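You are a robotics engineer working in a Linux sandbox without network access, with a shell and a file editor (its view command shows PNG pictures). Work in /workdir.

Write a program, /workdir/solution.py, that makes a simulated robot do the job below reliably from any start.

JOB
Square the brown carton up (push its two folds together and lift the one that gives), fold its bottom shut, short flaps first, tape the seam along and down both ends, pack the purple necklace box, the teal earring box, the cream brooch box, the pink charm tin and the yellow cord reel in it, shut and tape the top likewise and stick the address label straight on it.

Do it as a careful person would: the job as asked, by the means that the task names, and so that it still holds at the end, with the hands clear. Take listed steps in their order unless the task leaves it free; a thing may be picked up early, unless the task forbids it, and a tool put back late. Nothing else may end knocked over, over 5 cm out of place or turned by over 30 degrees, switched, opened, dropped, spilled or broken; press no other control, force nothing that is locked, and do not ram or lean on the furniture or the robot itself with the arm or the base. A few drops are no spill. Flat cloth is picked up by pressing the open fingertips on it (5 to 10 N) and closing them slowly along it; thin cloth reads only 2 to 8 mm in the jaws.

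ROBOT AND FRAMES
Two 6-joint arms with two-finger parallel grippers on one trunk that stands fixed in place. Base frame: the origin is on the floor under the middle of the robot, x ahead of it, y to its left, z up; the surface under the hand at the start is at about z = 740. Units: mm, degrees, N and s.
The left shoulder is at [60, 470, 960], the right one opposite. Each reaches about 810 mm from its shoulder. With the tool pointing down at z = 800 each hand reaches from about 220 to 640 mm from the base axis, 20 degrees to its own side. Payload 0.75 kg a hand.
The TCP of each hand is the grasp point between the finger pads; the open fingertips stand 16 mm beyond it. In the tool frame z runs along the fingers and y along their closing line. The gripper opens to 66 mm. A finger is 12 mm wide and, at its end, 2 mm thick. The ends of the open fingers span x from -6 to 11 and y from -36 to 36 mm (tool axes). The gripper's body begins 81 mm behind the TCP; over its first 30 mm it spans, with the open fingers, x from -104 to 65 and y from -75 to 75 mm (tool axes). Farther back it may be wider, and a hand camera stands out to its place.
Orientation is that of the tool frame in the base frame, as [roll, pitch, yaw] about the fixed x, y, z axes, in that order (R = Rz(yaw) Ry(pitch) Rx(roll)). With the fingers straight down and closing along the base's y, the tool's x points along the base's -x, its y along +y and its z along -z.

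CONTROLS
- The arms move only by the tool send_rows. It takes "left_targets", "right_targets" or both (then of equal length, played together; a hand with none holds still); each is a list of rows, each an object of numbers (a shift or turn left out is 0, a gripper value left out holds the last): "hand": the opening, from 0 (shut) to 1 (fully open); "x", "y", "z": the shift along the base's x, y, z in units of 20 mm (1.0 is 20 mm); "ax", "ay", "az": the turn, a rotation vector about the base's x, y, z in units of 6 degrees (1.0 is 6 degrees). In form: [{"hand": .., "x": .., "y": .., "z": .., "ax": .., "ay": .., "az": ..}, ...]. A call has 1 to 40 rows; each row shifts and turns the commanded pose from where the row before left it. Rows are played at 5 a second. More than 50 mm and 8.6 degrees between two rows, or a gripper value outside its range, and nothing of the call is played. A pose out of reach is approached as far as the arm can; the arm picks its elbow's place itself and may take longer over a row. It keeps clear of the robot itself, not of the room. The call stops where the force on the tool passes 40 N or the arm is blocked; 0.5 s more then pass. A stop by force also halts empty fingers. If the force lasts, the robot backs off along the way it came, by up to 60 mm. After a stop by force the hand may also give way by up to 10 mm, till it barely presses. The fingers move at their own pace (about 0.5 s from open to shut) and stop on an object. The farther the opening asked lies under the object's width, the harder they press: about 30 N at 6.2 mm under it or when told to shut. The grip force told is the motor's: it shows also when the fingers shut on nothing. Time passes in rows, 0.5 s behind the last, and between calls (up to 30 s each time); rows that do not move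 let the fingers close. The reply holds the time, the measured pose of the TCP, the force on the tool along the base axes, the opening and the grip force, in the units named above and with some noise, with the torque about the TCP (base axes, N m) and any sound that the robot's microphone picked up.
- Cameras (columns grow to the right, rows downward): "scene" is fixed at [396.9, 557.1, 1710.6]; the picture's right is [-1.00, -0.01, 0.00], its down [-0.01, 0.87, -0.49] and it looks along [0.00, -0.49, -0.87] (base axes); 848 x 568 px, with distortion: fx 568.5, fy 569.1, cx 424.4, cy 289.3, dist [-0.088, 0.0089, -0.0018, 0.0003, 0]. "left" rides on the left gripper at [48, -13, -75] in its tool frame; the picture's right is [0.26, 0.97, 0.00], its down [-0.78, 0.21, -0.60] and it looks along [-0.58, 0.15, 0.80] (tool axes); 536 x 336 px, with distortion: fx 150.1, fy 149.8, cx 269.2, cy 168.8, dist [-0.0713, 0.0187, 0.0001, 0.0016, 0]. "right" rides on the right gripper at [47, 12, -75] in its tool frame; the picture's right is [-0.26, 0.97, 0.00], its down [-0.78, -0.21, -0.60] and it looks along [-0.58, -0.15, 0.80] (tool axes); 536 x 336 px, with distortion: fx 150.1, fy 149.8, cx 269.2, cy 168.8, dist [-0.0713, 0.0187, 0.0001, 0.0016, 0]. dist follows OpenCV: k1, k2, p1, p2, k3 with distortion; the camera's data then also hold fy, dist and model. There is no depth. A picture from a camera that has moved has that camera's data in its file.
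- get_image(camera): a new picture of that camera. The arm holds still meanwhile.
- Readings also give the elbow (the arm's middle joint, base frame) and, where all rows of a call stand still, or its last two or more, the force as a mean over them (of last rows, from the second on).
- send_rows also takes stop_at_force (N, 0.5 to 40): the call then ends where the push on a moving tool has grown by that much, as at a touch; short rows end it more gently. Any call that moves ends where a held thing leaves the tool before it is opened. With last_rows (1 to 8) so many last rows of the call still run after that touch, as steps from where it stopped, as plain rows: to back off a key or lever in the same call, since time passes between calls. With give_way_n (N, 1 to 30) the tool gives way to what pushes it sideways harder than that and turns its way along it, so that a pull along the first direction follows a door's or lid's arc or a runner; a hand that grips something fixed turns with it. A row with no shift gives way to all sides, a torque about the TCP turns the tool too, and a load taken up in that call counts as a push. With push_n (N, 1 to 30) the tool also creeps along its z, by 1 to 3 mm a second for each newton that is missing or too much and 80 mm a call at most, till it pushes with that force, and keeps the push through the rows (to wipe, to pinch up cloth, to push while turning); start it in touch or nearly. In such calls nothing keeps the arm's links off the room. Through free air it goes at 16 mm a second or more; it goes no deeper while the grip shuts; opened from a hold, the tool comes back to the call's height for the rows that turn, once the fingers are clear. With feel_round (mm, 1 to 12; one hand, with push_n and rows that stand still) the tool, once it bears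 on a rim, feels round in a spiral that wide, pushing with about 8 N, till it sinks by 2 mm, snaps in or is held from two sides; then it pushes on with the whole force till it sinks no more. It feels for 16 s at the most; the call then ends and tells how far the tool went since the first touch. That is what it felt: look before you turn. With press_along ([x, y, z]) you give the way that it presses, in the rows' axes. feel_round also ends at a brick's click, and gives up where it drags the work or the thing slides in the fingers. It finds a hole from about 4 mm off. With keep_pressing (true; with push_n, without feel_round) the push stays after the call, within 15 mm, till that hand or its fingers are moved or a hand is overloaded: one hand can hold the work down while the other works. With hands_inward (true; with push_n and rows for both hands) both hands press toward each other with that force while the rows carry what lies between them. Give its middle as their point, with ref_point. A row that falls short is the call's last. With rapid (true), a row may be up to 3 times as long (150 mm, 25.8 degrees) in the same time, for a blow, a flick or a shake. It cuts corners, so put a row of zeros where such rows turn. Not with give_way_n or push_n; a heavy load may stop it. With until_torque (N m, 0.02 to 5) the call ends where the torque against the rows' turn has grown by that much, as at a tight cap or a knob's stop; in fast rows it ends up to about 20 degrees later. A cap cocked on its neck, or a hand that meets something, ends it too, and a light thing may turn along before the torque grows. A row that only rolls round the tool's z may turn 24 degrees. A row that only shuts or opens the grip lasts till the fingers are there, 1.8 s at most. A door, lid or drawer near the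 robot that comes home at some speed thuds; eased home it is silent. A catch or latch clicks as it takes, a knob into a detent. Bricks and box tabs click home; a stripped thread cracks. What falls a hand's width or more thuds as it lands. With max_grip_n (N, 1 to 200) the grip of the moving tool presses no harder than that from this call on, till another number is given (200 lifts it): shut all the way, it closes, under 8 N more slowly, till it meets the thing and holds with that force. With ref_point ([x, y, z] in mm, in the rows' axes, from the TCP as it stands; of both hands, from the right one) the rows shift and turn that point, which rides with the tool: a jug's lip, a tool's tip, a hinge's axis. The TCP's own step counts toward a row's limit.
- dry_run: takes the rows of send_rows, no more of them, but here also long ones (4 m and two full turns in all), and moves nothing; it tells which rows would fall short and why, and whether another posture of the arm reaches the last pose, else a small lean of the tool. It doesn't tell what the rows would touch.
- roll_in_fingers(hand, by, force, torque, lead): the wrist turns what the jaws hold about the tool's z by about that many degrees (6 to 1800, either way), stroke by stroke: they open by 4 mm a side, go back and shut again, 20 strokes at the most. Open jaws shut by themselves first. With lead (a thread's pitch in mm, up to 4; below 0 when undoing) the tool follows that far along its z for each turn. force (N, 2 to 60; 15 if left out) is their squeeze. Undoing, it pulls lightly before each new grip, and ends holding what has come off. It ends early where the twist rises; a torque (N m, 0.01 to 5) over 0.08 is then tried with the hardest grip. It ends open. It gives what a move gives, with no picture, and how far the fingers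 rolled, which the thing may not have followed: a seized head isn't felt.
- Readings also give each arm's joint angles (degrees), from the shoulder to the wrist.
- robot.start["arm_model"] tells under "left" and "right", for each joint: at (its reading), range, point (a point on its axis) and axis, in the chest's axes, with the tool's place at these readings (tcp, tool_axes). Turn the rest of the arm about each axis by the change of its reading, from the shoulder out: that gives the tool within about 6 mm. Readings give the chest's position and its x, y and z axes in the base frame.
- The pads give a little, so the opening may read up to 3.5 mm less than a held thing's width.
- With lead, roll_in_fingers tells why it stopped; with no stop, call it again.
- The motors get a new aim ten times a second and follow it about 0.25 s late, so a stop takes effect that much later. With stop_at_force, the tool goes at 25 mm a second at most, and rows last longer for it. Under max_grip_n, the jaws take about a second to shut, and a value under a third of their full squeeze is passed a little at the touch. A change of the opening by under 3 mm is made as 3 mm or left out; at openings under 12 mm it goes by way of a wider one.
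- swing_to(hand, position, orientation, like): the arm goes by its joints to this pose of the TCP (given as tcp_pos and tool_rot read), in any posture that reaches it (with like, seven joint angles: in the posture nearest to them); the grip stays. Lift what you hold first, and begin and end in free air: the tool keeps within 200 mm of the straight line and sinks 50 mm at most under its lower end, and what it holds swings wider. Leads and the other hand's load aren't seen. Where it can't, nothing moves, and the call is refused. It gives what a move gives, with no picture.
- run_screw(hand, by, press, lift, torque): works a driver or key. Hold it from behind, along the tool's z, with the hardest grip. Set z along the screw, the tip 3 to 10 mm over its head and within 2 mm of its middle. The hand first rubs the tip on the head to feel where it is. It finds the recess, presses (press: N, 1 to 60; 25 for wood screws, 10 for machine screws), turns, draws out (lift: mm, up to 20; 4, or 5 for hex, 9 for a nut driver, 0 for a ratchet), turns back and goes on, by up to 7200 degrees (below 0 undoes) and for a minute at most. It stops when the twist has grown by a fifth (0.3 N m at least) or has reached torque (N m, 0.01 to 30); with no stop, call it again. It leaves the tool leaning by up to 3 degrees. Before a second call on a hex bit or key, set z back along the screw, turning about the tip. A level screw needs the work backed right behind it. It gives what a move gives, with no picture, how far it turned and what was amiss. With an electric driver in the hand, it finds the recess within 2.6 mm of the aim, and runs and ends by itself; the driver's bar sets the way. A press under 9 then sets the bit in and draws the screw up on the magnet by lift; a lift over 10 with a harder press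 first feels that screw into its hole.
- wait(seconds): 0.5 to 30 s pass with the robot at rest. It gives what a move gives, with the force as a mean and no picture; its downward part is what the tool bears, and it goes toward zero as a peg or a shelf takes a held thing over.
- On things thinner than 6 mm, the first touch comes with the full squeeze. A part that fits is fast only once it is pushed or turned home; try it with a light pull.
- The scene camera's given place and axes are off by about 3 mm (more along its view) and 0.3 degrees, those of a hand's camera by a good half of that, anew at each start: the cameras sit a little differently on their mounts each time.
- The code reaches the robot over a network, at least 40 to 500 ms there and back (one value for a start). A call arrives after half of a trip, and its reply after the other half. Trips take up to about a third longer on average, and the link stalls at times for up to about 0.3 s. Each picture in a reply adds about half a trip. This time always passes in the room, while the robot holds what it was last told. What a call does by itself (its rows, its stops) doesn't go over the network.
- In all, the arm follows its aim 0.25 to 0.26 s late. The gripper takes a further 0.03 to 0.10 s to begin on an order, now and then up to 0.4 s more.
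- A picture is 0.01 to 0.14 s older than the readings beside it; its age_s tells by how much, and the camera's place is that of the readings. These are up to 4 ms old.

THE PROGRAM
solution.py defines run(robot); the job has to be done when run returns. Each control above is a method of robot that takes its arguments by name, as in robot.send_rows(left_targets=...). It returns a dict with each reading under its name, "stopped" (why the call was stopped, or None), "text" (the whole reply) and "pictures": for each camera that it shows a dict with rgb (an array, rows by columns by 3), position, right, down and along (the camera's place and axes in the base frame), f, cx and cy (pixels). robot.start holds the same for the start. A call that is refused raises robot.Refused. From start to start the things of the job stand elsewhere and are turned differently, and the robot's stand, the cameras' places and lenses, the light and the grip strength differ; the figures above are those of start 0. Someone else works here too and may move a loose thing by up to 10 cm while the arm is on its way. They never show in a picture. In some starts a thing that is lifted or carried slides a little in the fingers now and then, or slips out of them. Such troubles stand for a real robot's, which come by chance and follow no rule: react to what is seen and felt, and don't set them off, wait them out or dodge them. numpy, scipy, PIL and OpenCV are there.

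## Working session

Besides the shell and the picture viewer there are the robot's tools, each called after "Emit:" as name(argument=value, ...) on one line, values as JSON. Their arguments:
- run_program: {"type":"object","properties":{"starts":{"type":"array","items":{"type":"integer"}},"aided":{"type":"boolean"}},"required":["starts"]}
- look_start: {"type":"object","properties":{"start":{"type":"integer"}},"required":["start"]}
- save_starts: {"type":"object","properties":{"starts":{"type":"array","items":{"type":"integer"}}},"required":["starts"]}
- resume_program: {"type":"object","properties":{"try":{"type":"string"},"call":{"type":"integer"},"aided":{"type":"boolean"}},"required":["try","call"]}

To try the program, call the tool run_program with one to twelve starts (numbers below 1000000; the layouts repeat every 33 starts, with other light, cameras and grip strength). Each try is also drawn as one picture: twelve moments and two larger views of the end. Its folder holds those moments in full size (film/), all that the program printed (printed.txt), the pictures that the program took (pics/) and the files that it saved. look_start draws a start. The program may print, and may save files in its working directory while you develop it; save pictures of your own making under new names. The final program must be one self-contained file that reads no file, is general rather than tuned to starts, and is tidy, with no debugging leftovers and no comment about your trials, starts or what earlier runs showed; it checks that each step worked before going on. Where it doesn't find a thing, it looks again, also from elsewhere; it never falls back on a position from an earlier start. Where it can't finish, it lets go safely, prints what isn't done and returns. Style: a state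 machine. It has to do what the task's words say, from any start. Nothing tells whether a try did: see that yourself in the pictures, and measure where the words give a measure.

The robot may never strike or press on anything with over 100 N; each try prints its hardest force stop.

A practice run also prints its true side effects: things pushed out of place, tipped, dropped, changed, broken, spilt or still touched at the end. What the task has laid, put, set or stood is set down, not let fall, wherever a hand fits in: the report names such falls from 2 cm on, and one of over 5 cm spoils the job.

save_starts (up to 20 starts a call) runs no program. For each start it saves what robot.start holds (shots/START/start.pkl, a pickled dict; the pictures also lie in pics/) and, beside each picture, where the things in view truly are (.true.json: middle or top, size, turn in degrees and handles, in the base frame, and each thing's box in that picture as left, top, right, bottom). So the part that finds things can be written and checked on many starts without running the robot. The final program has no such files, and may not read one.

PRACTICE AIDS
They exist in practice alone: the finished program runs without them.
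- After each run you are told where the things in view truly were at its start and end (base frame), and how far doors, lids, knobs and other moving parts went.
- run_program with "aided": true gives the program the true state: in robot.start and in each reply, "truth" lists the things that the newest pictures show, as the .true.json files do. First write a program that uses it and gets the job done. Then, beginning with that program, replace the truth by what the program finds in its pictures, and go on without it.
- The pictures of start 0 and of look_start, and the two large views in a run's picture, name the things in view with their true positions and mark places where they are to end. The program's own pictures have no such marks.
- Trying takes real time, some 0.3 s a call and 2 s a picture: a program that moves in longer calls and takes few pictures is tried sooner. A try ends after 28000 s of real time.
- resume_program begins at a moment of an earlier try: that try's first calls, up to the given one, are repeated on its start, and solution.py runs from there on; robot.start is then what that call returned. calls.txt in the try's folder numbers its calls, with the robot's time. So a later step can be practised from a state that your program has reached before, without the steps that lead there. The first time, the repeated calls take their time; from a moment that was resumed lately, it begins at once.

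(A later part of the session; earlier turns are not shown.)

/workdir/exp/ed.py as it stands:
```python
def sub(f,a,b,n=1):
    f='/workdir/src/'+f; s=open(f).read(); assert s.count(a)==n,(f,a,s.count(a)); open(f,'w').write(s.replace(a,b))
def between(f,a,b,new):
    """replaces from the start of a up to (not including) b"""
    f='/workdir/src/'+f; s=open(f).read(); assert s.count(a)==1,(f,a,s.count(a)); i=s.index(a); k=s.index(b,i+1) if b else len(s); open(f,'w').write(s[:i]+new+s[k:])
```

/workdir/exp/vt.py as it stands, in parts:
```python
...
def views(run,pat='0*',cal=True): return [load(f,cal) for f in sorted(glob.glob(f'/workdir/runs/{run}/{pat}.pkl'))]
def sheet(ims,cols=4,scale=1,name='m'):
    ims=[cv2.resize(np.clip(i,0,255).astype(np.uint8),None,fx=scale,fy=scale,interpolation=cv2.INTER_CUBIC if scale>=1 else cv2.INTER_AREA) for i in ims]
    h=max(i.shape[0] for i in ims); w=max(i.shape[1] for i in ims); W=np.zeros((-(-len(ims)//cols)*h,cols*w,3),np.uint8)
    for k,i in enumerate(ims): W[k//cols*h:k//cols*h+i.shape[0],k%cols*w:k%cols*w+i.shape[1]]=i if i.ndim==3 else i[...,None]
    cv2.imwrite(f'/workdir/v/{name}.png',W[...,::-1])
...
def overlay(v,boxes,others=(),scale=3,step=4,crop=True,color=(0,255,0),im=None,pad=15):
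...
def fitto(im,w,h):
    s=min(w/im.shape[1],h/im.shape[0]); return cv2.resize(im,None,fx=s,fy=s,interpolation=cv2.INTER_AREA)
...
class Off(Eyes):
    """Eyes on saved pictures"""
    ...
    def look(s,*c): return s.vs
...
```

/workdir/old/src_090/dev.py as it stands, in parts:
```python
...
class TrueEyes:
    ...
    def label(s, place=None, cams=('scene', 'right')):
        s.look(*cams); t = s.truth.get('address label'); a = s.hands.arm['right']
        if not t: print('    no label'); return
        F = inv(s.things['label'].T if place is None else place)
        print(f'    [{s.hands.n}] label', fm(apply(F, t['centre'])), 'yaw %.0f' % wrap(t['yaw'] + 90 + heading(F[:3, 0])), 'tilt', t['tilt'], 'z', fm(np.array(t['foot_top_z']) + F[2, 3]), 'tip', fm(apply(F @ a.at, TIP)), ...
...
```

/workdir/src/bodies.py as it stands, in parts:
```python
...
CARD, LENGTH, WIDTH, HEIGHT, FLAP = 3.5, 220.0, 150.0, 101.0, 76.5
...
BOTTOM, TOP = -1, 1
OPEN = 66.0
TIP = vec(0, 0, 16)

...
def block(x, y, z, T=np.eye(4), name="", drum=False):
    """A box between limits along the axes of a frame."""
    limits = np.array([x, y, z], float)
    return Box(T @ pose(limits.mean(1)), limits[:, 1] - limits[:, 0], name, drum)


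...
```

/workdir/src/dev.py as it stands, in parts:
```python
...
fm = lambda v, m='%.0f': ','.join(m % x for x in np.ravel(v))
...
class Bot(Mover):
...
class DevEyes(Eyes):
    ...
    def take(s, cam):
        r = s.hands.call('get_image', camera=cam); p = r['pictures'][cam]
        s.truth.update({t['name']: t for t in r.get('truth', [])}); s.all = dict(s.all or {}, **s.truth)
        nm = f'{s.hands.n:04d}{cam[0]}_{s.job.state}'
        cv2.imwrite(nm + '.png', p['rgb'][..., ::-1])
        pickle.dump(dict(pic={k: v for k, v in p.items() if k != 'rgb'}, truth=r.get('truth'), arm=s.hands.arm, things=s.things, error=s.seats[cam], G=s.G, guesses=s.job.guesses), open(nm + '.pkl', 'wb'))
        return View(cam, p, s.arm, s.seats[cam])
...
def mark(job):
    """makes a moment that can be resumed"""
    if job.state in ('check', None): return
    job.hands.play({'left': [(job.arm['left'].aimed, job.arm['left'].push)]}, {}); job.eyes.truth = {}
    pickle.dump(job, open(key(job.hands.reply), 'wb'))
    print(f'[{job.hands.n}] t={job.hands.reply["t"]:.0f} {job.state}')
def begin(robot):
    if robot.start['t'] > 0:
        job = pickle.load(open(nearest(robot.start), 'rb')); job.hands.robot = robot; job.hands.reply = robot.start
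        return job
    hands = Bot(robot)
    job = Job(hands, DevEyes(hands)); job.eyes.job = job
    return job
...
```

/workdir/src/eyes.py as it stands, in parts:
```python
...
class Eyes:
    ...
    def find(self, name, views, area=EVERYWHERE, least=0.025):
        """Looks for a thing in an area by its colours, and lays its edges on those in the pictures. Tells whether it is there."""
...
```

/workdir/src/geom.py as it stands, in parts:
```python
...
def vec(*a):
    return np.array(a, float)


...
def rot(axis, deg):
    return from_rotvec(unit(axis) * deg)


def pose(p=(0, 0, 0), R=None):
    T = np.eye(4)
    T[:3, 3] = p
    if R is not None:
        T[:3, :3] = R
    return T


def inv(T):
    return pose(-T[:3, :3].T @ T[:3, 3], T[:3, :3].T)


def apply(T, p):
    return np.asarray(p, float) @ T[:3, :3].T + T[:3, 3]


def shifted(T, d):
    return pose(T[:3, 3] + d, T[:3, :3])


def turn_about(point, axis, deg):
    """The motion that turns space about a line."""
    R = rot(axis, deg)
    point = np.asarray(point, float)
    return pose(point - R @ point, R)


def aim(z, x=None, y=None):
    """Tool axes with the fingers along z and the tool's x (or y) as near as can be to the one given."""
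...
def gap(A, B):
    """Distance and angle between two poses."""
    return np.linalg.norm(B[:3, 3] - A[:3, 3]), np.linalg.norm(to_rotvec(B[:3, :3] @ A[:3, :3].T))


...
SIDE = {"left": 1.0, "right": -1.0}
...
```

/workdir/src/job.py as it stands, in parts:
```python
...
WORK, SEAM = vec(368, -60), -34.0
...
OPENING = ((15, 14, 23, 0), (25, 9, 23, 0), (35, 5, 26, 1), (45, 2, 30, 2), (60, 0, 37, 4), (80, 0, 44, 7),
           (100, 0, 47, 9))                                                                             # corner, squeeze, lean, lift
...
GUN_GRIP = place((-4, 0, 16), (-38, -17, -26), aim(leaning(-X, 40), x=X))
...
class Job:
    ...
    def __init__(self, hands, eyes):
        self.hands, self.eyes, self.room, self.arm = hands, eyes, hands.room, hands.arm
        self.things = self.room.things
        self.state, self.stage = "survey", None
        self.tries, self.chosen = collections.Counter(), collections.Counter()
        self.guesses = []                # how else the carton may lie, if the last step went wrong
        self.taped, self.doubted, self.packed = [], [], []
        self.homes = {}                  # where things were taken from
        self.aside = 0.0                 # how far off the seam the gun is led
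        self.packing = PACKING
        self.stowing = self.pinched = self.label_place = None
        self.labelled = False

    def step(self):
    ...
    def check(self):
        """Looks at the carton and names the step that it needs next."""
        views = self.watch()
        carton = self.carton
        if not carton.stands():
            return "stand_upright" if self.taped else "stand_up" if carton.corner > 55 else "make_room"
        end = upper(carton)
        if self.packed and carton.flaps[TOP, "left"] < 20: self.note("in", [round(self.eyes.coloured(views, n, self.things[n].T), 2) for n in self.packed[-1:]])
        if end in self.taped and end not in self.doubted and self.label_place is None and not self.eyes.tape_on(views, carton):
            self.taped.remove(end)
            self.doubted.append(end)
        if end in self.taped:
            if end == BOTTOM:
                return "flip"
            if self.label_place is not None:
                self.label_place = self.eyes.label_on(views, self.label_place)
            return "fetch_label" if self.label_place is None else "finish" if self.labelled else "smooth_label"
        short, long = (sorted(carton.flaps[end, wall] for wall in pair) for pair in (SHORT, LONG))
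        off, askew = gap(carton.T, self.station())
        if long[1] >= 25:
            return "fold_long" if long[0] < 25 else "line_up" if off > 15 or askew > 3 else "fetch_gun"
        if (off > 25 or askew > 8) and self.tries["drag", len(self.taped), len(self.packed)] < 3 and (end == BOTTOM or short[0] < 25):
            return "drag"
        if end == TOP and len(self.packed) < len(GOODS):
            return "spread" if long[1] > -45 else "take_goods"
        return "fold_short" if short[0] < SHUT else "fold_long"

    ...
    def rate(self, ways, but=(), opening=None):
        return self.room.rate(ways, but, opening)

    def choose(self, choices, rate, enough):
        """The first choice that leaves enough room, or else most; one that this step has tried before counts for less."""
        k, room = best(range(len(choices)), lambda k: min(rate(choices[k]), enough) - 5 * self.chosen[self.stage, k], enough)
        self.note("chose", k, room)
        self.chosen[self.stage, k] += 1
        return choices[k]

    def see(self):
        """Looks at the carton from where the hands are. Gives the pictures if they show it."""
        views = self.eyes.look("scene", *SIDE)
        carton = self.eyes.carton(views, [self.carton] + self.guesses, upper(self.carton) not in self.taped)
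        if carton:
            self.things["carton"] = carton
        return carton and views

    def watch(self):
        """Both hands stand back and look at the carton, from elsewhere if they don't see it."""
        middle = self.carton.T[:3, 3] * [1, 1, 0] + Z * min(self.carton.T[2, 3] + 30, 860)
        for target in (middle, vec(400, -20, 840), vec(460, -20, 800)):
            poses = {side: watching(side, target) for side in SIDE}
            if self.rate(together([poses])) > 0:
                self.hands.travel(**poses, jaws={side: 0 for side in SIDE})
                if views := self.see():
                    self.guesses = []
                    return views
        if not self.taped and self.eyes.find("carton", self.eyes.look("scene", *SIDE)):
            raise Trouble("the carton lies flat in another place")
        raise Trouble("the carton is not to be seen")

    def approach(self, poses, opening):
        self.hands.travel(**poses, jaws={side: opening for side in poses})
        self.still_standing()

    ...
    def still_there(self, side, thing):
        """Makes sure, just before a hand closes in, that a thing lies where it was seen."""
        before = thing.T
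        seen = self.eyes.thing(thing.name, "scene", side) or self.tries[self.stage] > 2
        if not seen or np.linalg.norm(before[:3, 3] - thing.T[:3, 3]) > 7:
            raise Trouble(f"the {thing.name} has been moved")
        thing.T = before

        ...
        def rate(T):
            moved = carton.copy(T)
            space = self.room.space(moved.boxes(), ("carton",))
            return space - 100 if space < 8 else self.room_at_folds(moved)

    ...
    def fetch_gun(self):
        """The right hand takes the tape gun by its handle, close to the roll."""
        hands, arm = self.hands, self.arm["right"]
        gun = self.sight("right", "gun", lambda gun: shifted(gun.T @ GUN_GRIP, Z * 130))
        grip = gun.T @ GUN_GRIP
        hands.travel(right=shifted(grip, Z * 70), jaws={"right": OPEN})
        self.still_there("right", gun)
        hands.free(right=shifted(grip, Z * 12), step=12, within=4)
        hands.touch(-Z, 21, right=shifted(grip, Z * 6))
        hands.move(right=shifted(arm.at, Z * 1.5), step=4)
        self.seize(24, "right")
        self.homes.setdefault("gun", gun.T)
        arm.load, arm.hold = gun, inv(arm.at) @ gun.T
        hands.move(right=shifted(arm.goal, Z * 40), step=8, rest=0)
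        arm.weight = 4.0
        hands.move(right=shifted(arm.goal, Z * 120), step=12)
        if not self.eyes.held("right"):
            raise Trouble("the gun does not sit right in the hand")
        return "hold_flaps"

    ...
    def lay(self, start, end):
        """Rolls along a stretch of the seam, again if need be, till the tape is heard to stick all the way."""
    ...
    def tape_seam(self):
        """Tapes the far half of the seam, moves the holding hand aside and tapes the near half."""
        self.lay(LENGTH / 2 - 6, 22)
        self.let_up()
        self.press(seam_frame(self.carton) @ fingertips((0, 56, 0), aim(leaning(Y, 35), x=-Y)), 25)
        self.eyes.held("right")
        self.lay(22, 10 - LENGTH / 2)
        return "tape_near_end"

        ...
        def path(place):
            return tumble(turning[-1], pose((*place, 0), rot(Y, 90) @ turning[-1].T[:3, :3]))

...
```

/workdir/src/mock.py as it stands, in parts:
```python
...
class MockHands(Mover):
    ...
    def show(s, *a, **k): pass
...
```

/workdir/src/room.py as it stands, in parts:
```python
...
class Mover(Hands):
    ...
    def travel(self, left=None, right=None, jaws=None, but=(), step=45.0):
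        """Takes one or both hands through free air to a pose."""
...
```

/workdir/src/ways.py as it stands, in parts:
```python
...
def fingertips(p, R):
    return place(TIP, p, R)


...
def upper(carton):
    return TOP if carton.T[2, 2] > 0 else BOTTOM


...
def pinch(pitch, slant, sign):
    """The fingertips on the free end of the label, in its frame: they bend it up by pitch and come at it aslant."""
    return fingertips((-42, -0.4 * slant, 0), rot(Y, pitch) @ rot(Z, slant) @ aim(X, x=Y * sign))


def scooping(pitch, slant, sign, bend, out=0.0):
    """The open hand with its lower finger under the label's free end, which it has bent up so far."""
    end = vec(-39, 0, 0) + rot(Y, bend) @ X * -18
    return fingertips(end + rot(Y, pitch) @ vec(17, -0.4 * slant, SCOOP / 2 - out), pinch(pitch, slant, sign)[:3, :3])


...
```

```bash
cd /workdir
cat src/edges.py; sed -n 1,110p src/geom.py; cat exp/vt.py; cat exp/m3.py
```

```text
from sight import *

# ---------------------------------------------------------------- fitting shapes to pictures

Fit = collections.namedtuple("Fit", "x score share")
STEPS = np.arange(-16, 17)


class Edges:
    """The edges of a shape that some pictures show, and how they move in them with the unknowns of the shape and the cameras."""

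    def __init__(self, views, shape, x, others, spacing, places=None):
        boxes = shape(x)
        units = [unit_edges(tuple(np.round(2 * box.half / spacing).astype(int)), box.drum) for box in boxes]
        variants = [x] + [x + d for d in np.eye(len(x)) / 100]
        clouds = [np.vstack([apply(box.T, rows[:, 0] * box.half) for box, rows in zip(shape(y), units)]) for y in variants]
        seats = np.array([places(y) if places else [view.T for view in views] for y in variants])
        way, *faces = np.vstack([rows[:, 1:] @ box.T[:3, :3].T for box, rows in zip(boxes, units)]).transpose(1, 0, 2)
        P, self.sights, slopes, scales = clouds[0], [], [np.zeros((0, len(x)))], [np.zeros(0)]
        for view, seat in zip(views, seats.swapaxes(0, 1)):
            eye = seat[0, :3, 3]
            far = np.linalg.norm(P - eye, axis=1)
            first, second = (((eye - P) * face).sum(1) > 0 for face in faces)
            shown = (first != second) | first & ((faces[0] * faces[1]).sum(1) < 0.5)
            shown &= view.sees(view.project(P, seat[0])) & (np.abs((way * (P - eye)).sum(1)) < 0.95 * far)
            for box in boxes + list(others):
                shown[shown] = ~box.hides(eye, P[shown])
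            if shown.any():
                uv, *moved = (view.project(cloud[shown], T) for cloud, T in zip(clouds, seat))
                normal = (view.project(P[shown] + way[shown] / 10, seat[0]) - uv) @ [[0, 1], [-1, 0]]
                normal /= np.linalg.norm(normal, axis=1, keepdims=True) + 1e-9
                self.sights.append((view, uv, normal))
                slopes.append(((np.reshape(moved, (-1,) + uv.shape) - uv) * normal).sum(-1).T * 100)
                scales.append(view.f[0] / far[shown])
        self.slopes = np.vstack(slopes)
        self.slack = np.hypot(0.7, 0.8 * np.concatenate(scales))

    def strengths(self, step):
        """How strong an edge lies at each of some steps across each point, from 0 to 1."""
        out, done = [np.zeros((0, len(STEPS)))], 0
        for view, uv, normal in self.sights:
            stride = step[done:done + len(uv), None, None]
            line = uv[:, None] + normal[:, None] * stride * STEPS[:, None]
            across, along = normal[:, None] * np.maximum(stride / 2, 0.75), normal[:, None] @ [[0, 1], [-1, 0]]
            a, b = (sum(view.sample(view.soft, line + across * sign + along * k) for k in (-2, 0, 2)) / 3 for sign in (1, -1))
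            change = (a - b) / ((a + b).mean(1, keepdims=True) / 2 + 12)
            out.append(np.sqrt(3 * change.var(-1) + change.mean(-1) ** 2) * view.sees(line))
            done += len(uv)
        change = np.vstack(out)
        return change / (change + 0.12)

    def crests(self):
        """Where the pictures have edges near each point, in units of its slack, and how strong they are."""
        strength = self.strengths(self.slack / 2)
        before, here, after = strength[:, :-2], strength[:, 1:-1], strength[:, 2:]
        shift = (after - before) / (2 * np.maximum(2 * here - before - after, 1e-6))
        return (STEPS[1:-1] + np.clip(shift, -0.5, 0.5)) / 2, np.where((here > before) & (here >= after) & (np.minimum(before, after) > 0), here, 0)

    def gains(self, loose=1.0):
        """For each point, how much better than by chance it lies on an edge."""
        offs, heights = self.crests()
        on, *beside = ((heights * np.exp(-0.5 * ((offs - by) / loose) ** 2)).max(1) for by in (0, -6, -4, 4, 6))
        return on - np.mean(beside, axis=0)


def polish(views, shape, x, stiffness, others, spacing, places=None):
    """Draws a shape onto the edges that lie near it, while a stiffness holds its unknowns toward nought."""
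    for loose in (1.8, 1.0):
        edges = Edges(views, shape, x, others, spacing, places)
        offs, heights = edges.crests()
        slopes, move = edges.slopes / edges.slack[:, None], 0 * x
        for _ in range(6):
            off = offs - (slopes @ move)[:, None]
            near = heights * np.exp(-0.5 * (off / loose) ** 2)
            pick = np.arange(len(off)), near.argmax(1)
            weighted = slopes * near[pick][:, None]
            move += np.linalg.solve(weighted.T @ slopes + stiffness, weighted.T @ off[pick] - stiffness @ (x + move))
        x = x + move
    return x


def fit(views, shape, spread, others=(), spacing=12.0, rounds=3):
    """Finds the unknowns, each within its spread of nought, that lay a shape's edges on those in the pictures."""
    spread = np.asarray(spread, float)
    x, rng = np.zeros(len(spread)), np.random.default_rng(0)
    for reach in (spread / 15 ** (k / rounds) for k in range(rounds)):
        edges = Edges(views, shape, x, others, spacing)
        if len(edges.slack) < 6:
            return Fit(x, 0.0, 0.0)
        step = np.maximum(np.abs(edges.slopes) @ reach / 14, 0.6)
        table = cv2.GaussianBlur(cv2.dilate(edges.strengths(step), np.ones((1, 1 + 2 * (len(x) > 3)))), (5, 1), 1.0)
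        tries = np.vstack([0 * x, rng.uniform(-reach, reach, (min(12 ** len(x), 6000), len(x)))])
        cells = np.clip(np.rint(tries @ edges.slopes.T / step).astype(int) - STEPS[0], 0, len(STEPS) - 1)
        x = x + tries[table[np.arange(len(step)), cells].sum(1).argmax()]
    x = polish(views, shape, x, np.diag(4 / spread ** 2), others, spacing)
    gains = Edges(views, lambda _: shape(x), x[:0], others, spacing).gains()
    return Fit(x, gains.sum(), gains.sum() / (len(gains) + 10))


def slid(T, x):
    """A pose slid over the table and turned about the upright through its own middle."""
    return pose(T[:3, 3] + [x[0], x[1], 0], rot(Z, x[2]) @ T[:3, :3])
import collections
import functools
import itertools
import math
import re
import numpy as np
import cv2
from scipy.spatial.transform import Rotation

X, Y, Z = np.eye(3)


def vec(*a):
    return np.array(a, float)


def unit(v):
    v = np.asarray(v, float)
    return v / np.linalg.norm(v)


def sind(a):
    return math.sin(math.radians(a))


def cosd(a):
    return math.cos(math.radians(a))


def wrap(a, period=360.0):
    return (a + period / 2) % period - period / 2


def heading(v):
    return math.degrees(math.atan2(v[1], v[0]))


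def from_rotvec(v):
    """Rotation matrix of a rotation vector given in degrees."""
    return cv2.Rodrigues(np.radians(np.asarray(v, float)))[0]


def to_rotvec(R):
    return np.degrees(Rotation.from_matrix(R).as_rotvec())


def rot(axis, deg):
    return from_rotvec(unit(axis) * deg)


def pose(p=(0, 0, 0), R=None):
    T = np.eye(4)
    T[:3, 3] = p
    if R is not None:
        T[:3, :3] = R
    return T


def inv(T):
    return pose(-T[:3, :3].T @ T[:3, 3], T[:3, :3].T)


def apply(T, p):
    return np.asarray(p, float) @ T[:3, :3].T + T[:3, 3]


def shifted(T, d):
    return pose(T[:3, 3] + d, T[:3, :3])


def turn_about(point, axis, deg):
    """The motion that turns space about a line."""
    R = rot(axis, deg)
    point = np.asarray(point, float)
    return pose(point - R @ point, R)


def aim(z, x=None, y=None):
    """Tool axes with the fingers along z and the tool's x (or y) as near as can be to the one given."""
    z = unit(z)
    if y is None:
        y = unit(np.cross(z, x))
    else:
        y = unit(np.asarray(y, float) - z * np.dot(y, z))
    return np.column_stack([np.cross(y, z), y, z])


def leaning(toward, deg):
    """The way that fingers point when the hand above them leans so far to one side."""
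    return -Z * cosd(deg) - unit(np.asarray(toward) * [1, 1, 0]) * sind(deg)


def place(local, p, R):
    """The pose with these axes that has one of its own points at p."""
    return pose(np.asarray(p, float) - R @ np.asarray(local, float), R)


def gap(A, B):
    """Distance and angle between two poses."""
    return np.linalg.norm(B[:3, 3] - A[:3, 3]), np.linalg.norm(to_rotvec(B[:3, :3] @ A[:3, :3].T))


def blend(A, B, s):
    R = from_rotvec(s * to_rotvec(B[:3, :3] @ A[:3, :3].T)) @ A[:3, :3]
    return pose(A[:3, 3] + s * (B[:3, 3] - A[:3, 3]), R)


# ---------------------------------------------------------------- arm kinematics

SIDE = {"left": 1.0, "right": -1.0}
import sys,glob; sys.path[:0]=['/workdir/src','/workdir/exp']
from dev import *
from sight import *
from edges import *
import __main__
def load(f,cal=True):
    d=pickle.load(open(f,'rb')); cam={'s':'scene','l':'left','r':'right'}[os.path.basename(f)[4]]
    if 'rgb' not in d['pic']: d['pic']['rgb']=cv2.imread(f[:-4]+'.png')[...,::-1]
    e=d.get('error',np.zeros(6)); c=os.path.dirname(f)+'/cal.pkl'
    for h in SIDE: d['arm'][h].stand=getattr(d['arm'][h],'stand',np.eye(4))
    if cal and os.path.exists(c):
        r=os.path.dirname(f)+'/ref.pkl'
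        o,E,*G=pickle.load(open(r if os.path.exists(r) else c,'rb')); e=E[cam]
        for h in SIDE: d['arm'][h].offsets=o[h]; d['arm'][h].stand=inv(G[0]) if G else np.eye(4)
    v=View(cam,d['pic'],d['arm'],e); v.name=os.path.basename(f)[:-4]; v.d=d; v.truth={t['name']:t for t in d['truth'] or []}
    return v
def views(run,pat='0*',cal=True): return [load(f,cal) for f in sorted(glob.glob(f'/workdir/runs/{run}/{pat}.pkl'))]
def sheet(ims,cols=4,scale=1,name='m'):
    ims=[cv2.resize(np.clip(i,0,255).astype(np.uint8),None,fx=scale,fy=scale,interpolation=cv2.INTER_CUBIC if scale>=1 else cv2.INTER_AREA) for i in ims]
    h=max(i.shape[0] for i in ims); w=max(i.shape[1] for i in ims); W=np.zeros((-(-len(ims)//cols)*h,cols*w,3),np.uint8)
    for k,i in enumerate(ims): W[k//cols*h:k//cols*h+i.shape[0],k%cols*w:k%cols*w+i.shape[1]]=i if i.ndim==3 else i[...,None]
    cv2.imwrite(f'/workdir/v/{name}.png',W[...,::-1])
def masked(v):
    im=v.rgb.copy(); im[v.free==0]=im[v.free==0]*0.8+[0,50,0]; return im
def overlay(v,boxes,others=(),scale=3,step=4,crop=True,color=(0,255,0),im=None,pad=15):
    im=cv2.resize(v.rgb,None,fx=scale,fy=scale,interpolation=cv2.INTER_CUBIC) if im is None else im
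    P=np.vstack([apply(b.T,unit_edges(tuple(np.round(2*b.half/step).astype(int)),b.drum)[:8*int(np.round(2*b.half/step).sum()) if not b.drum else 6*int(np.round(2*b.half[0]/step)),0]*b.half) for b in boxes]); hid=np.any([b.hides(v.T[:3,3],P) for b in list(boxes)+list(others)],0)
    uv=v.project(P[~hid]) if (~hid).any() else np.zeros((0,2))
    uv=uv[v.sees(uv[None])[0]] if len(uv) else uv
    for p in (uv+0.5)*scale-0.5: cv2.circle(im,(int(round(p[0])),int(round(p[1]))),0 if scale<3 else 1,color,-1)
    if crop and len(uv):
        a=np.maximum((uv.min(0)-pad)*scale,0).astype(int); b=((uv.max(0)+pad)*scale).astype(int); im=im[a[1]:b[1],a[0]:b[0]]
    return im
def fitto(im,w,h):
    s=min(w/im.shape[1],h/im.shape[0]); return cv2.resize(im,None,fx=s,fy=s,interpolation=cv2.INTER_AREA)
def state(run,call):
    t=float([l.split()[1] for l in open(f'/workdir/runs/{run}/calls.txt') if l.split()[0]==str(call)][0])
    lo=os.path.getmtime(f'/workdir/runs/{run}/solution.py')-6000
    fs=[f for f in glob.glob('/workdir/states/*.pkl') if abs(float(os.path.basename(f).split('_')[0])-t)<0.5]
    js=[j for j in (pickle.load(open(f,'rb')) for f in sorted(fs,key=os.path.getmtime)) if j.hands.n==call]
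    return js[-1]
def why(room,ways,but=(),opening=None):
    out={}
    runs={s:[room.arm[s].solve(T) for T in w] for s,w in ways.items()}
    for s,run in runs.items():
        if any(q is None for q in run): out['reach '+s]=[i for i,q in enumerate(run) if q is None]; continue
        Q=np.array(run); e=[room.ease(s,q) for q in Q]; out['ease '+s[0]]=(round(min(e)),int(np.argmin(e)))
        base=room.clearance(s,Q,[],opening); out['self '+s[0]]=(round(base.min()),int(base.argmin()))
        for b in room.boxes(but):
            c=room.clearance(s,Q,[b],opening); c[c>=base]=99; k=b.name+' '+s[0]
            if c.min()<out.get(k,(20,))[0]: out[k]=(round(c.min()),int(c.argmin()))
    if len(runs)==2 and not any(k.startswith('reach') for k in out):
        c=[room.clearance('left',a,body(room.arm['right'],b),opening)[0]/2 for a,b in zip(runs['left'],runs['right'])]; out['arms']=(round(min(c)),int(np.argmin(c)))
    return {k:v for k,v in out.items() if k.startswith('reach') or v[0]<16}
class Off(Eyes):
    """Eyes on saved pictures"""
    def __init__(s,vs):
        import types
        d=vs[-1].d; s.arm=d['arm']; s.room=Room(s.arm); s.things=s.room.things=d['things']; s.tables={}; s.vs=vs; s.notes=[]; s.G=d.get('G',np.eye(4))
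        s.truth={}; [s.truth.update(v.truth) for v in vs]
        for v in vs: s.toned(v)
    def look(s,*c): return s.vs
    def note(s,*a): s.notes.append(a)
def groups(run,pat):
    fs=sorted(glob.glob(f'/workdir/runs/{run}/{pat}.pkl')); out=[]
    for f in fs:
        n=int(os.path.basename(f)[:4])
        if out and n==out[-1][-1][0]+1: out[-1].append((n,f))
        else: out.append([(n,f)])
    return [[f for _,f in g] for g in out]
from vt import *
import job as J
H=pickle.load(open('holds.pkl','rb'))
j=state('093_start4',307); a=j.arm['right']; room=j.room
for s in SIDE: j.arm[s].offsets=np.zeros(6); j.arm[s].stand=np.eye(4)
def ev(W,S,up,droop,cant=0):
    c=Carton(standing(W,S,up),90); 
    for w in WALLS: c.flaps[up,w]=90
    if up==TOP:
        for w in WALLS: c.flaps[BOTTOM,w]=90
    room.things['carton']=c; seam=seam_frame(c)
    a.hold=inv(GUN_GRIP)@turn_about(vec(-45,-17,-10),Y,droop)
    g=lambda *p: gun_pose(seam,*p)@inv(a.hold)
    far=[g(RIM+30,40,190),g(RIM+25,-38,FAR_SLANT),g(RIM,2,FAR_SLANT),g(104,11,172),g(22,11,163)]
    near=[g(22,11,163),g(-40,11,156),g(-100,11,150),g(-100,15,138),g(-RIM-5,8,NEAR_SLANT),g(-RIM,-46,NEAR_SLANT),g(-RIM-25,-25,132),g(-RIM-30,20,142)]
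    L1=[seam@fingertips((-60,0,0),aim(leaning(-X,l),x=X)) for l in (25,30,35)]; L2=seam@fingertips((0,56,0),aim(leaning(Y,35),x=-Y))
    L1=best(L1,lambda T: room.rate({'left':[shifted(T,Z*85),T]},('carton',),OPEN),4)[0]
    f=lambda d:{k:v for k,v in d.items() if k.startswith('reach') or v[0]<12}
    return f(why(room,{'right':far,'left':[L1]*len(far)},('carton',))), f(why(room,{'right':near,'left':[L2]*len(near)},('carton',)))
for W,S in eval(sys.argv[1]):
    for up in (BOTTOM,TOP):
        for dr in (2,11): print(W,S,up,dr,*ev(W,S,up,dr))
```

```bash
cd /workdir/exp; python3 m3.py "[((368,-60),-34),((368,-50),-34),((368,-70),-35)]"; cat ../solution.py
```

```text
(368, -60) -34 -1 2 {} {'ease l': (8, 0), 'arms': (11, 1)}
(368, -60) -34 -1 11 {'ease r': (3, 0)} {'ease r': (9, 4), 'ease l': (8, 0), 'arms': (11, 1)}
(368, -60) -34 1 2 {} {'arms': (11, 1)}
(368, -60) -34 1 11 {} {'arms': (11, 1)}
(368, -50) -34 -1 2 {} {'ease l': (11, 0), 'arms': (11, 1)}
(368, -50) -34 -1 11 {'ease r': (2, 0)} {'ease r': (4, 4), 'ease l': (11, 0), 'arms': (11, 1)}
(368, -50) -34 1 2 {} {'arms': (11, 1)}
(368, -50) -34 1 11 {} {'arms': (11, 1)}
(368, -70) -35 -1 2 {} {'ease l': (3, 0), 'arms': (11, 1)}
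(368, -70) -35 -1 11 {'ease r': (6, 0)} {'ease r': (10, 4), 'ease l': (3, 0), 'arms': (11, 1)}
(368, -70) -35 1 2 {} {'ease l': (9, 0), 'arms': (11, 1)}
(368, -70) -35 1 11 {} {'ease l': (9, 0), 'arms': (11, 1)}
import sys; sys.path[:0]=['/workdir/src','/workdir/exp']
from vt import *
def run(robot):
    j=begin(robot); hands=j.hands; label=j.things['label']; choice=(62,-25,-1); ims=[]
    def lab(tag):
        v=j.eyes.look('right')[0]; t=j.eyes.truth.get('address label'); ims.append(v.rgb[30:230,120:420])
        if t: j.hands.show(f"{tag} {fm(apply(inv(label.T)@j.eyes.G,t['centre']))} {t['foot_top_z']}",'r')
    under = label.T @ scooping(*choice, 0, 7)
    hands.travel(right=backed(under,45), jaws={"right": SCOOP}); hands.free(right=backed(under, 25), step=10); lab('near')
    hands.move(right=under, step=6); lab('under')
    for b in (0,20,41,62): hands.move(right=label.T@scooping(*choice,b), step=3); lab(b)
    for w in (32,16,0): hands.move(right=label.T@scooping(*choice,62,(SCOOP-w)/2), jaws={"right": w}, step=2.5, in_step=True); lab(w)
    sheet(ims,3,1.7)
```

```bash
cd /workdir/src; cat > /tmp/e1.py <<'E'
from ed import *
sub('ways.py','''    return fingertips((-42, -0.4 * slant, 0), rot(Y, pitch) @ rot(Z, slant) @ aim(X, x=Y * sign))''','''    return fingertips((-40, -0.4 * slant, 0), rot(Y, pitch) @ rot(Z, slant) @ aim(X, x=Y * sign))''')
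sub('ways.py','''    end = vec(-39, 0, 0) + rot(Y, bend) @ X * -18''','''    end = -STRIP * (X + rot(Y, bend) @ X)''')
sub('bodies.py','''OPEN = 66.0
''','''STRIP = 28.5                    # the label bends as four strips of this length would
OPEN = 66.0
''')
sub('job.py','''        grip = gun.T @ GUN_GRIP
        hands.travel(right=shifted(grip, Z * 70), jaws={"right": OPEN})
        self.still_there("right", gun)
''','''        home = self.choose([gun.T @ pose(Y * aside) for aside in (0, 5, -5, 10, -10, 15, -15)],
                           lambda T: self.rate({"right": [T @ GUN_GRIP]}, ("gun", "table"), OPEN), 7)
        grip = home @ GUN_GRIP
        hands.travel(right=shifted(grip, Z * 70), jaws={"right": OPEN})
        self.still_there("right", gun)
''')
sub('job.py','''        self.homes.setdefault("gun", gun.T)
        arm.load, arm.hold = gun, inv(arm.at) @ gun.T
''','''        self.homes.setdefault("gun", home)
        arm.load, arm.hold = gun, inv(arm.at) @ home
''')
sub('job.py','''upper(self.carton) not in self.taped)
        if carton:''','''upper(self.carton) not in self.stuck)
        if carton:''')
sub('job.py','''        self.taped, self.doubted, self.packed = [], [], []
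''','''        self.stuck = set()               # the ends whose flaps some tape holds down
        self.taped, self.doubted, self.packed = [], [], []
''')
sub('job.py','''        self.lay(LENGTH / 2 - 6, 22)
''','''        self.lay(LENGTH / 2 - 6, 22)
        self.stuck.add(upper(self.carton))
''')
sub('job.py','''        views = self.watch()
        carton = self.carton
''','''        views = self.watch()
        carton = self.carton
        if not views:
            self.unseen += 1
            return "recover" if self.unseen < 3 else "give_up"
        self.guesses, self.unseen = [], 0
''')
between('job.py','''                if views := self.see():
                    self.guesses = []''','''    def approach(''','''                if views := self.see():
                    return views
        print("The carton is not where it was.")
        return not self.taped and self.eyes.find("carton", self.eyes.look("scene", *SIDE)) and self.see()

''')
sub('job.py','''        self.guesses = []                # how else the carton may lie, if the last step went wrong
''','''        self.guesses = []                # how else the carton may lie, if the last step went wrong
        self.unseen = 0                  # how often in a row it was looked for in vain
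''')
E
PYTHONPATH=../exp python3 /tmp/e1.py
cat > ../solution.py <<'E'
import sys; sys.path[:0]=['/workdir/src','/workdir/exp']
from vt import *
def run(robot):
    j=begin(robot); j.stuck={-1,1}; j.unseen=0; hands=j.hands; label=j.things['label']; ims=[]
    play=Bot.play
    def traced(s,*a,**k):
        r=play(s,*a,**k)
        if gap(s.arm['right'].at,label.T)[0]<170:
            v=j.eyes.take('right'); t=j.eyes.truth.get('address label'); ims.append(v.rgb[30:230,120:420])
            if t: j.hands.show(f"{fm(apply(inv(label.T)@j.eyes.G,t['centre']))} {t['foot_top_z']}",'r')
        return r
    Bot.play=traced
    j.step(); Bot.play=play; mark(j)
    sheet(ims,3,1.5)
E
```

```text
(no output)
```

Emit:
resume_program(try="096_start6", call=49, aided=true)

```text
start 6: the program ran to its end; ended at 157 s after 25 calls; force stops 0; side effects: order label is still touched; picture: runs/102_start6/film.png
truly, at the start (base frame, mm): brown carton middle [457.0, 46.0, 742.0], turned -125.0 degrees; purple necklace box middle [540.0, 352.0, 765.0], turned -87.0 degrees; brown carton inside top [420.0, 71.0, 818.0], turned -125.0 degrees; teal earring box middle [436.0, 389.0, 767.0], turned -87.0 degrees; cream brooch box middle [446.0, 296.0, 766.0], turned -87.0 degrees; pink charm tin middle [337.0, 379.0, 768.0], turned -84.0 degrees; yellow cord reel middle [346.0, 285.0, 769.0], turned -84.0 degrees; address label middle [314.0, -462.0, 815.0], turned -95.0 degrees; brown carton back bottom flap middle [298.0, -26.0, 751.0], turned to 0.0 degrees (shut 90.0, open 0.0); brown carton right bottom flap middle [281.0, -57.0, 744.0], turned to -0.0 degrees (shut 90.0, open 0.0); brown carton back wall middle [370.0, -77.0, 751.0], turned to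 178.0 degrees (shut 90.0, open 0.0); grey project board middle [436.0, 341.0, 745.0], turned -84.0 degrees; brown carton back top flap middle [443.0, -128.0, 751.0], turned to 0.0 degrees (shut 90.0, open 0.0); brown carton front bottom flap middle [384.0, 97.0, 742.0], turned to 0.0 degrees (shut 90.0, open 0.0); brown carton left bottom flap middle [407.0, 123.0, 748.0], turned to 0.0 degrees (shut 90.0, open 0.0); brown carton left wall middle [477.0, 74.0, 748.0], turned to 2.0 degrees (shut 90.0, open 0.0)
truly, at the end (base frame, mm): brown carton middle [457.0, 46.0, 742.0], turned -125.0 degrees; purple necklace box middle [540.0, 352.0, 765.0], turned -87.0 degrees; brown carton inside top [420.0, 71.0, 818.0], turned -125.0 degrees; teal earring box middle [436.0, 389.0, 767.0], turned -87.0 degrees; cream brooch box middle [446.0, 296.0, 766.0], turned -87.0 degrees; pink charm tin middle [337.0, 379.0, 768.0], turned -84.0 degrees; yellow cord reel middle [346.0, 285.0, 769.0], turned -84.0 degrees; address label middle [296.0, -460.0, 884.0], turned -95.0 degrees; label feeder middle [340.0, -464.0, 777.0], turned -95.0 degrees; brown carton left bottom flap middle [407.0, 123.0, 748.0], turned to 0.0 degrees (shut 90.0, open 0.0); red tape gun middle [459.0, -289.0, 769.0], turned 8.0 degrees; brown carton front bottom flap middle [384.0, 97.0, 742.0], turned to 0.0 degrees (shut 90.0, open 0.0); grey project board middle [436.0, 341.0, 745.0], turned -84.0 degrees; brown carton left wall middle [477.0, 74.0, 748.0], turned to 2.0 degrees (shut 90.0, open 0.0); brown carton back bottom flap middle [298.0, -26.0, 751.0], turned to 0.0 degrees (shut 90.0, open 0.0); brown carton left top flap middle [546.0, 25.0, 748.0], turned to 0.0 degrees (shut 90.0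, open 0.0)
truly, parts that move: brown carton back bottom flap turns from 90 (shut) to 0 (open) degrees: 0 at the start, 0 to 0 on the way, 0 at the end; brown carton right bottom flap turns from 90 (shut) to 0 (open) degrees: -0 at the start, -0 to -0 on the way, -0 at the end; brown carton back wall turns from 90 (shut) to 0 (open) degrees: 178 at the start, 178 to 178 on the way, 178 at the end; brown carton back top flap turns from 90 (shut) to 0 (open) degrees: 0 at the start, 0 to 0 on the way, 0 at the end; brown carton front bottom flap turns from 90 (shut) to 0 (open) degrees: 0 at the start, 0 to 0 on the way, 0 at the end; brown carton left bottom flap turns from 90 (shut) to 0 (open) degrees: 0 at the start, 0 to 0 on the way, 0 at the end; brown carton left wall turns from 90 (shut) to 0 (open) degrees: 2 at the start, 2 to 2 on the way, 2 at the end; brown carton left top flap turns from 90 (shut) to 0 (open) degrees: 0 at the start, 0 to 0 on the way, 0 at the end
  [51] 0,-3,0 [814.0, 816.0] | R p=293,-461,960 e=1,-1,-3 r=-0,0,-0 F=12,2,1 j=66
    [54] chose 32 6
  [56] 3,-1,0 [814.0, 816.0] | R p=256,-419,855 e=1,1,-1 r=-0,-0,-0 F=2,1,7 j=50
  [61] 3,-1,0 [814.0, 816.0] | R p=266,-429,841 e=1,-1,-1 r=-0,-0,-0 F=1,4,6 j=50
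  [63] 3,-1,0 [814.0, 816.0] | R p=278,-441,820 e=2,-1,-3 r=-1,-1,-0 F=0,3,6 j=50
  [65] 8,-1,14 [815.0, 842.0] | R p=296,-442,849 e=1,-1,-1 r=-0,-0,-0 F=-2,-1,-8 j=50
  [67] 10,-1,16 [815.0, 846.0] | R p=280,-442,837 e=6,-2,1 r=-0,-1,-0 F=12,-4,9 j=0
  [69] 10,-1,16 [815.0, 846.0] | R p=280,-442,837 e=6,-2,1 r=-1,-1,-0 F=13,-4,8 j=0
  [71] -15,-0,69 [834.0, 934.0] | R p=276,-441,925 e=2,-1,-1 r=-1,-0,0 F=1,1,-10 j=0
    [73] coloured 0.00
[74] t=156 lay_label
```

View /workdir/v/m.png

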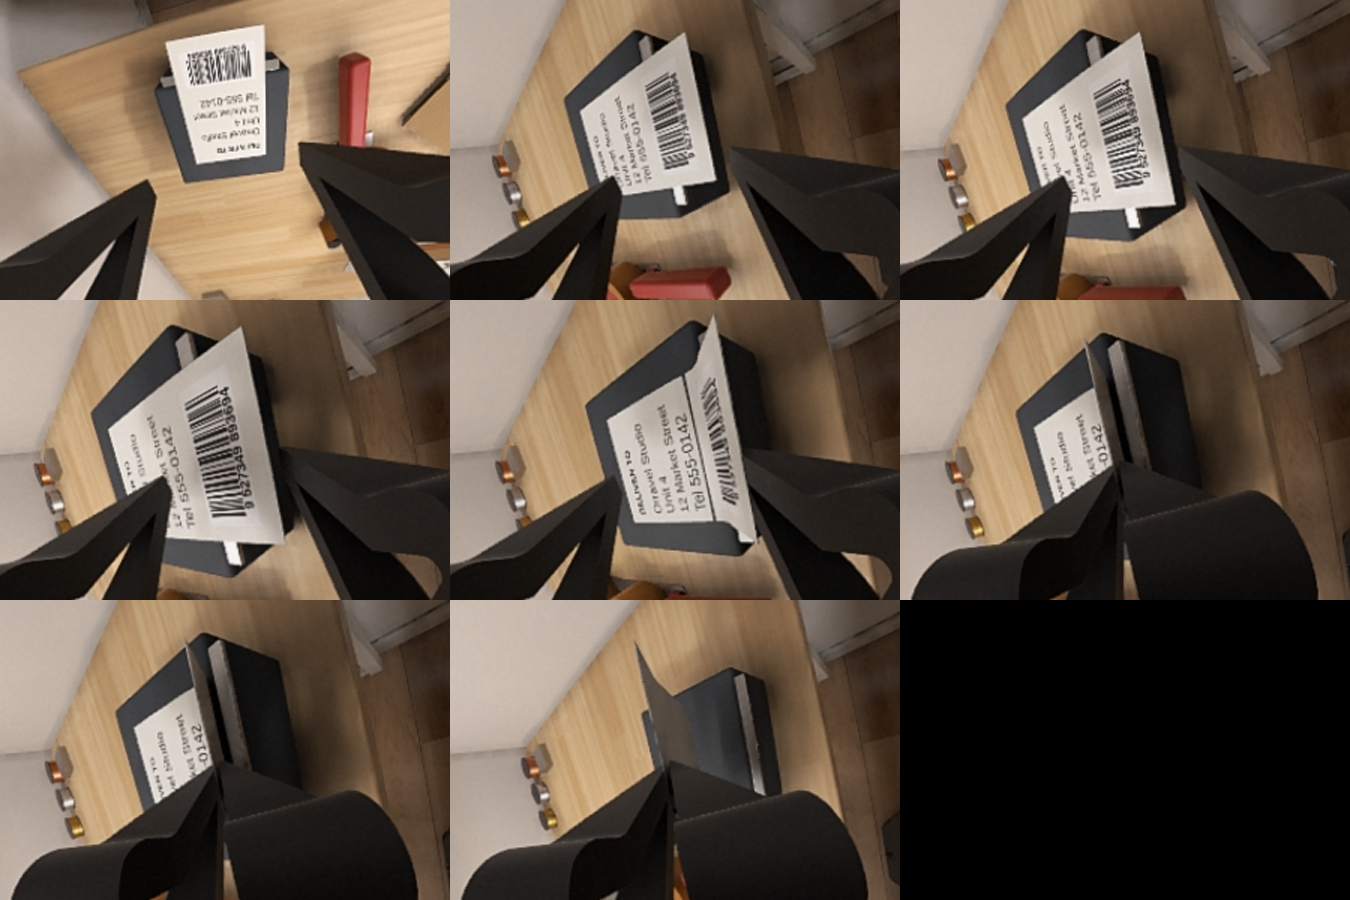

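```bash
cd /workdir; for r in 093_start8 093_start7 093_start9 092_start0 092_start3 096_start2 096_start5 091_start0 091_start13 091_start1; do echo $r $(ls runs/$r | grep -E "lay_label.*pkl" | tr '\n' ' '); done; ls runs | tail -20; grep -n "def nudge" -A6 src/sight.py; grep -n "class View" -A52 src/sight.py
```

```text
093_start8 0725s_lay_label.pkl 0726l_lay_label.pkl 0727r_lay_label.pkl 0742s_lay_label.pkl 0743l_lay_label.pkl 0744r_lay_label.pkl
093_start7 0800s_lay_label.pkl 0801l_lay_label.pkl 0802r_lay_label.pkl
093_start9 0744s_lay_label.pkl 0745l_lay_label.pkl 0746r_lay_label.pkl
092_start0 0811s_lay_label.pkl 0812l_lay_label.pkl 0813r_lay_label.pkl
092_start3 0875s_lay_label.pkl 0876l_lay_label.pkl 0877r_lay_label.pkl
096_start2 0069s_lay_label.pkl 0070l_lay_label.pkl 0071r_lay_label.pkl 0074s_lay_label.pkl 0075l_lay_label.pkl 0076r_lay_label.pkl 0082s_lay_label.pkl 0083l_lay_label.pkl 0084r_lay_label.pkl
096_start5 0069s_lay_label.pkl 0070l_lay_label.pkl 0071r_lay_label.pkl 0074s_lay_label.pkl 0075l_lay_label.pkl 0076r_lay_label.pkl 0084s_lay_label.pkl 0085l_lay_label.pkl 0086r_lay_label.pkl
091_start0 0757s_lay_label.pkl 0758r_lay_label.pkl 0761s_lay_label.pkl 0762r_lay_label.pkl 0767s_lay_label.pkl 0768r_lay_label.pkl 0772s_lay_label.pkl 0773r_lay_label.pkl 0776s_lay_label.pkl 0777r_lay_label.pkl 0780s_lay_label.pkl 0781r_lay_label.pkl 0786s_lay_label.pkl 0787r_lay_label.pkl
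091_start13 0734s_lay_label.pkl 0735r_lay_label.pkl 0738s_lay_label.pkl 0739r_lay_label.pkl 0742s_lay_label.pkl 0743r_lay_label.pkl 0746s_lay_label.pkl 0747r_lay_label.pkl 0750s_lay_label.pkl 0751r_lay_label.pkl 0754s_lay_label.pkl 0755r_lay_label.pkl 0758s_lay_label.pkl 0759r_lay_label.pkl
091_start1 0806s_lay_label.pkl 0807r_lay_label.pkl 0810s_lay_label.pkl 0811r_lay_label.pkl 0814s_lay_label.pkl 0815r_lay_label.pkl 0818s_lay_label.pkl 0819r_lay_label.pkl 0822s_lay_label.pkl 0823r_lay_label.pkl 0827s_lay_label.pkl 0828r_lay_label.pkl 0833s_lay_label.pkl 0834r_lay_label.pkl
092_start7
093_start10
093_start11
093_start2
093_start4
093_start6
093_start7
093_start8
093_start9
094_start11
095_start11
096_start2
096_start5
096_start6
097_start2
098_start8
099_start8
100_start8
101_start6
102_start6
6:def nudge(v):
7-    """The small motion given by three shifts and three turns."""
8-    return pose(v[:3], from_rotvec(v[3:]))
9-
10-
11-def own_fingers(opening):
12-    """Clouds of points that fill the fingers with their holders, as the hand's own camera sees them."""
17:class View:
18-    """One picture with its lens, its place and the pixels that the robot hides."""
19-
20-    def __init__(self, camera, picture, arms, error):
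21-        self.camera = camera
22-        self.rgb = np.asarray(picture["rgb"], np.float32)
23-        self.f, self.c = vec(picture["f"], picture.get("fy", picture["f"])), vec(picture["cx"], picture["cy"]) - 0.5
24-        self.dist = np.array(picture.get("dist", np.zeros(5)), float)
25-        u, _, vt = np.linalg.svd(np.column_stack([picture["right"], picture["down"], picture["along"]]))
26-        self.T = self.told = pose(picture["position"], u @ vt)
27-        self.soft = cv2.GaussianBlur(self.rgb, (0, 0), 0.7)
28-        self.log = np.log(self.soft + 12)
29-        self.free = np.ones(self.rgb.shape[:2], np.uint8)
30-        if camera in SIDE:
31-            arm = arms[camera]
32-            self.q, self.seat = arm.q.copy(), inv(forward(camera, arm.q)[0]) @ self.told
33-            self.hide([apply(arm.raw, P) for P in own_fingers(arm.jaws)], 6)
34-        self.T = arms["left"].stand @ self.place(arms[camera].offsets if camera in SIDE else None, error)
35-        self.hide([box.frame(200) for side, arm in arms.items() if side != camera for box in body(arm, arm.q, False)], 8)
36-
37-    def place(self, offsets, error):
38-        """Where the camera was, given what the joints misread and how the camera sits off its mount."""
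39-        return (forward(self.camera, self.q + offsets)[0] @ self.seat if self.camera in SIDE else self.told) @ nudge(error)
40-
41-    def project(self, P, T=None):
42-        Q = apply(inv(self.T if T is None else T), P)
43-        z = np.maximum(Q[..., 2], np.hypot(Q[..., 0], Q[..., 1]) / 4 + 1e-6)
44-        x, y = Q[..., 0] / z, Q[..., 1] / z
45-        k1, k2, p1, p2, k3 = self.dist
46-        r = np.minimum(x * x + y * y, 5.0)
47-        g = 1 + r * (k1 + r * (k2 + r * k3))
48-        return np.stack([x * g + 2 * p1 * x * y + p2 * (r + 2 * x * x), y * g + p1 * (r + 2 * y * y) + 2 * p2 * x * y], -1) * self.f + self.c
49-
50-    def hide(self, clouds, margin):
51-        for P in clouds:
52-            if (apply(inv(self.T), P)[:, 2] > 0).any():
53-                hull = cv2.convexHull(np.round(self.project(P)).astype(np.int32))
54-                cv2.fillConvexPoly(self.free, hull, 0)
55-                cv2.polylines(self.free, [hull], True, 0, 2 * margin)
56-
57-    def sample(self, image, uv, smooth=cv2.INTER_LINEAR):
58-        if not uv.size:
59-            return np.zeros(uv.shape[:-1] + image.shape[2:])
60-        flat = np.asarray(uv, np.float32).reshape(-1, uv.shape[-2], 2)
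61-        return cv2.remap(image, flat, None, smooth).reshape(uv.shape[:-1] + image.shape[2:])
62-
63-    def sees(self, uv):
64-        return (self.sample(self.free, uv, cv2.INTER_NEAREST) > 0) & (np.abs(uv - vec(*self.free.shape[::-1]) / 2) < vec(*self.free.shape[::-1]) / 2 - 3).all(-1)
65-
66-    def rectified(self, plane, cell):
67-        """The picture as it would lie on a flat box, and where it shows that box sharply enough."""
68-        size = np.ceil(2 * plane.half[:2] / cell).astype(int)
69-        P = apply(plane.T, np.dstack([*np.meshgrid(*map(np.arange, size)), np.zeros(size[::-1])]) * cell - plane.half * [1, 1, 0])
```

```bash
cd /workdir/exp; cat > n1.py <<'E'
from vt import *
G=[('093_start8','072[567]*'),('093_start7','080[012]*'),('093_start9','074[456]*'),('092_start0','081[123]*'),('092_start3','087[567]*'),('096_start2','007[456]*'),('096_start5','007[456]*')]
def hanging(T,bend):
    out=[]
    for k in range(4):
        out.append(block((-57,-57+STRIP),(-38,38),(-0.1,0.1),T,'label')); T=T@pose(X*STRIP)@turn_about((-57,0,0),Y,bend*(0.6,0.3,0.1,0)[k])
    return out
ims=[]
for run,pat in G:
    vs=views(run,pat); e=Off(vs); a=e.arm['right']
    sign=1 if a.at[2,1]>0 else -1
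    # slant from level cross axis
    c=[(abs((a.at@inv(pinch(0,s,g)))[2,1])-(a.at@inv(pinch(0,s,g)))[2,2],s,g) for s in (-25,-35,-15,-45,0,-55,25,45) for g in (1,-1)]
    _,s,g=min(c); T=a.at@inv(pinch(0,s,g)); print(run,s,g,e.truth.get('address label',{}).get('yaw'))
    for v in vs: ims.append(fitto(overlay(v,hanging(T,15),pad=25),300,220))
sheet(ims,6)
E
python3 n1.py
```

```text
093_start8 -25 -1 69.0
093_start7 -25 -1 55.0
093_start9 -15 -1 56.0
092_start0 -25 -1 58.0
092_start3 -25 -1 55.0
096_start2 -35 -1 52.0
096_start5 0 1 54.0
```

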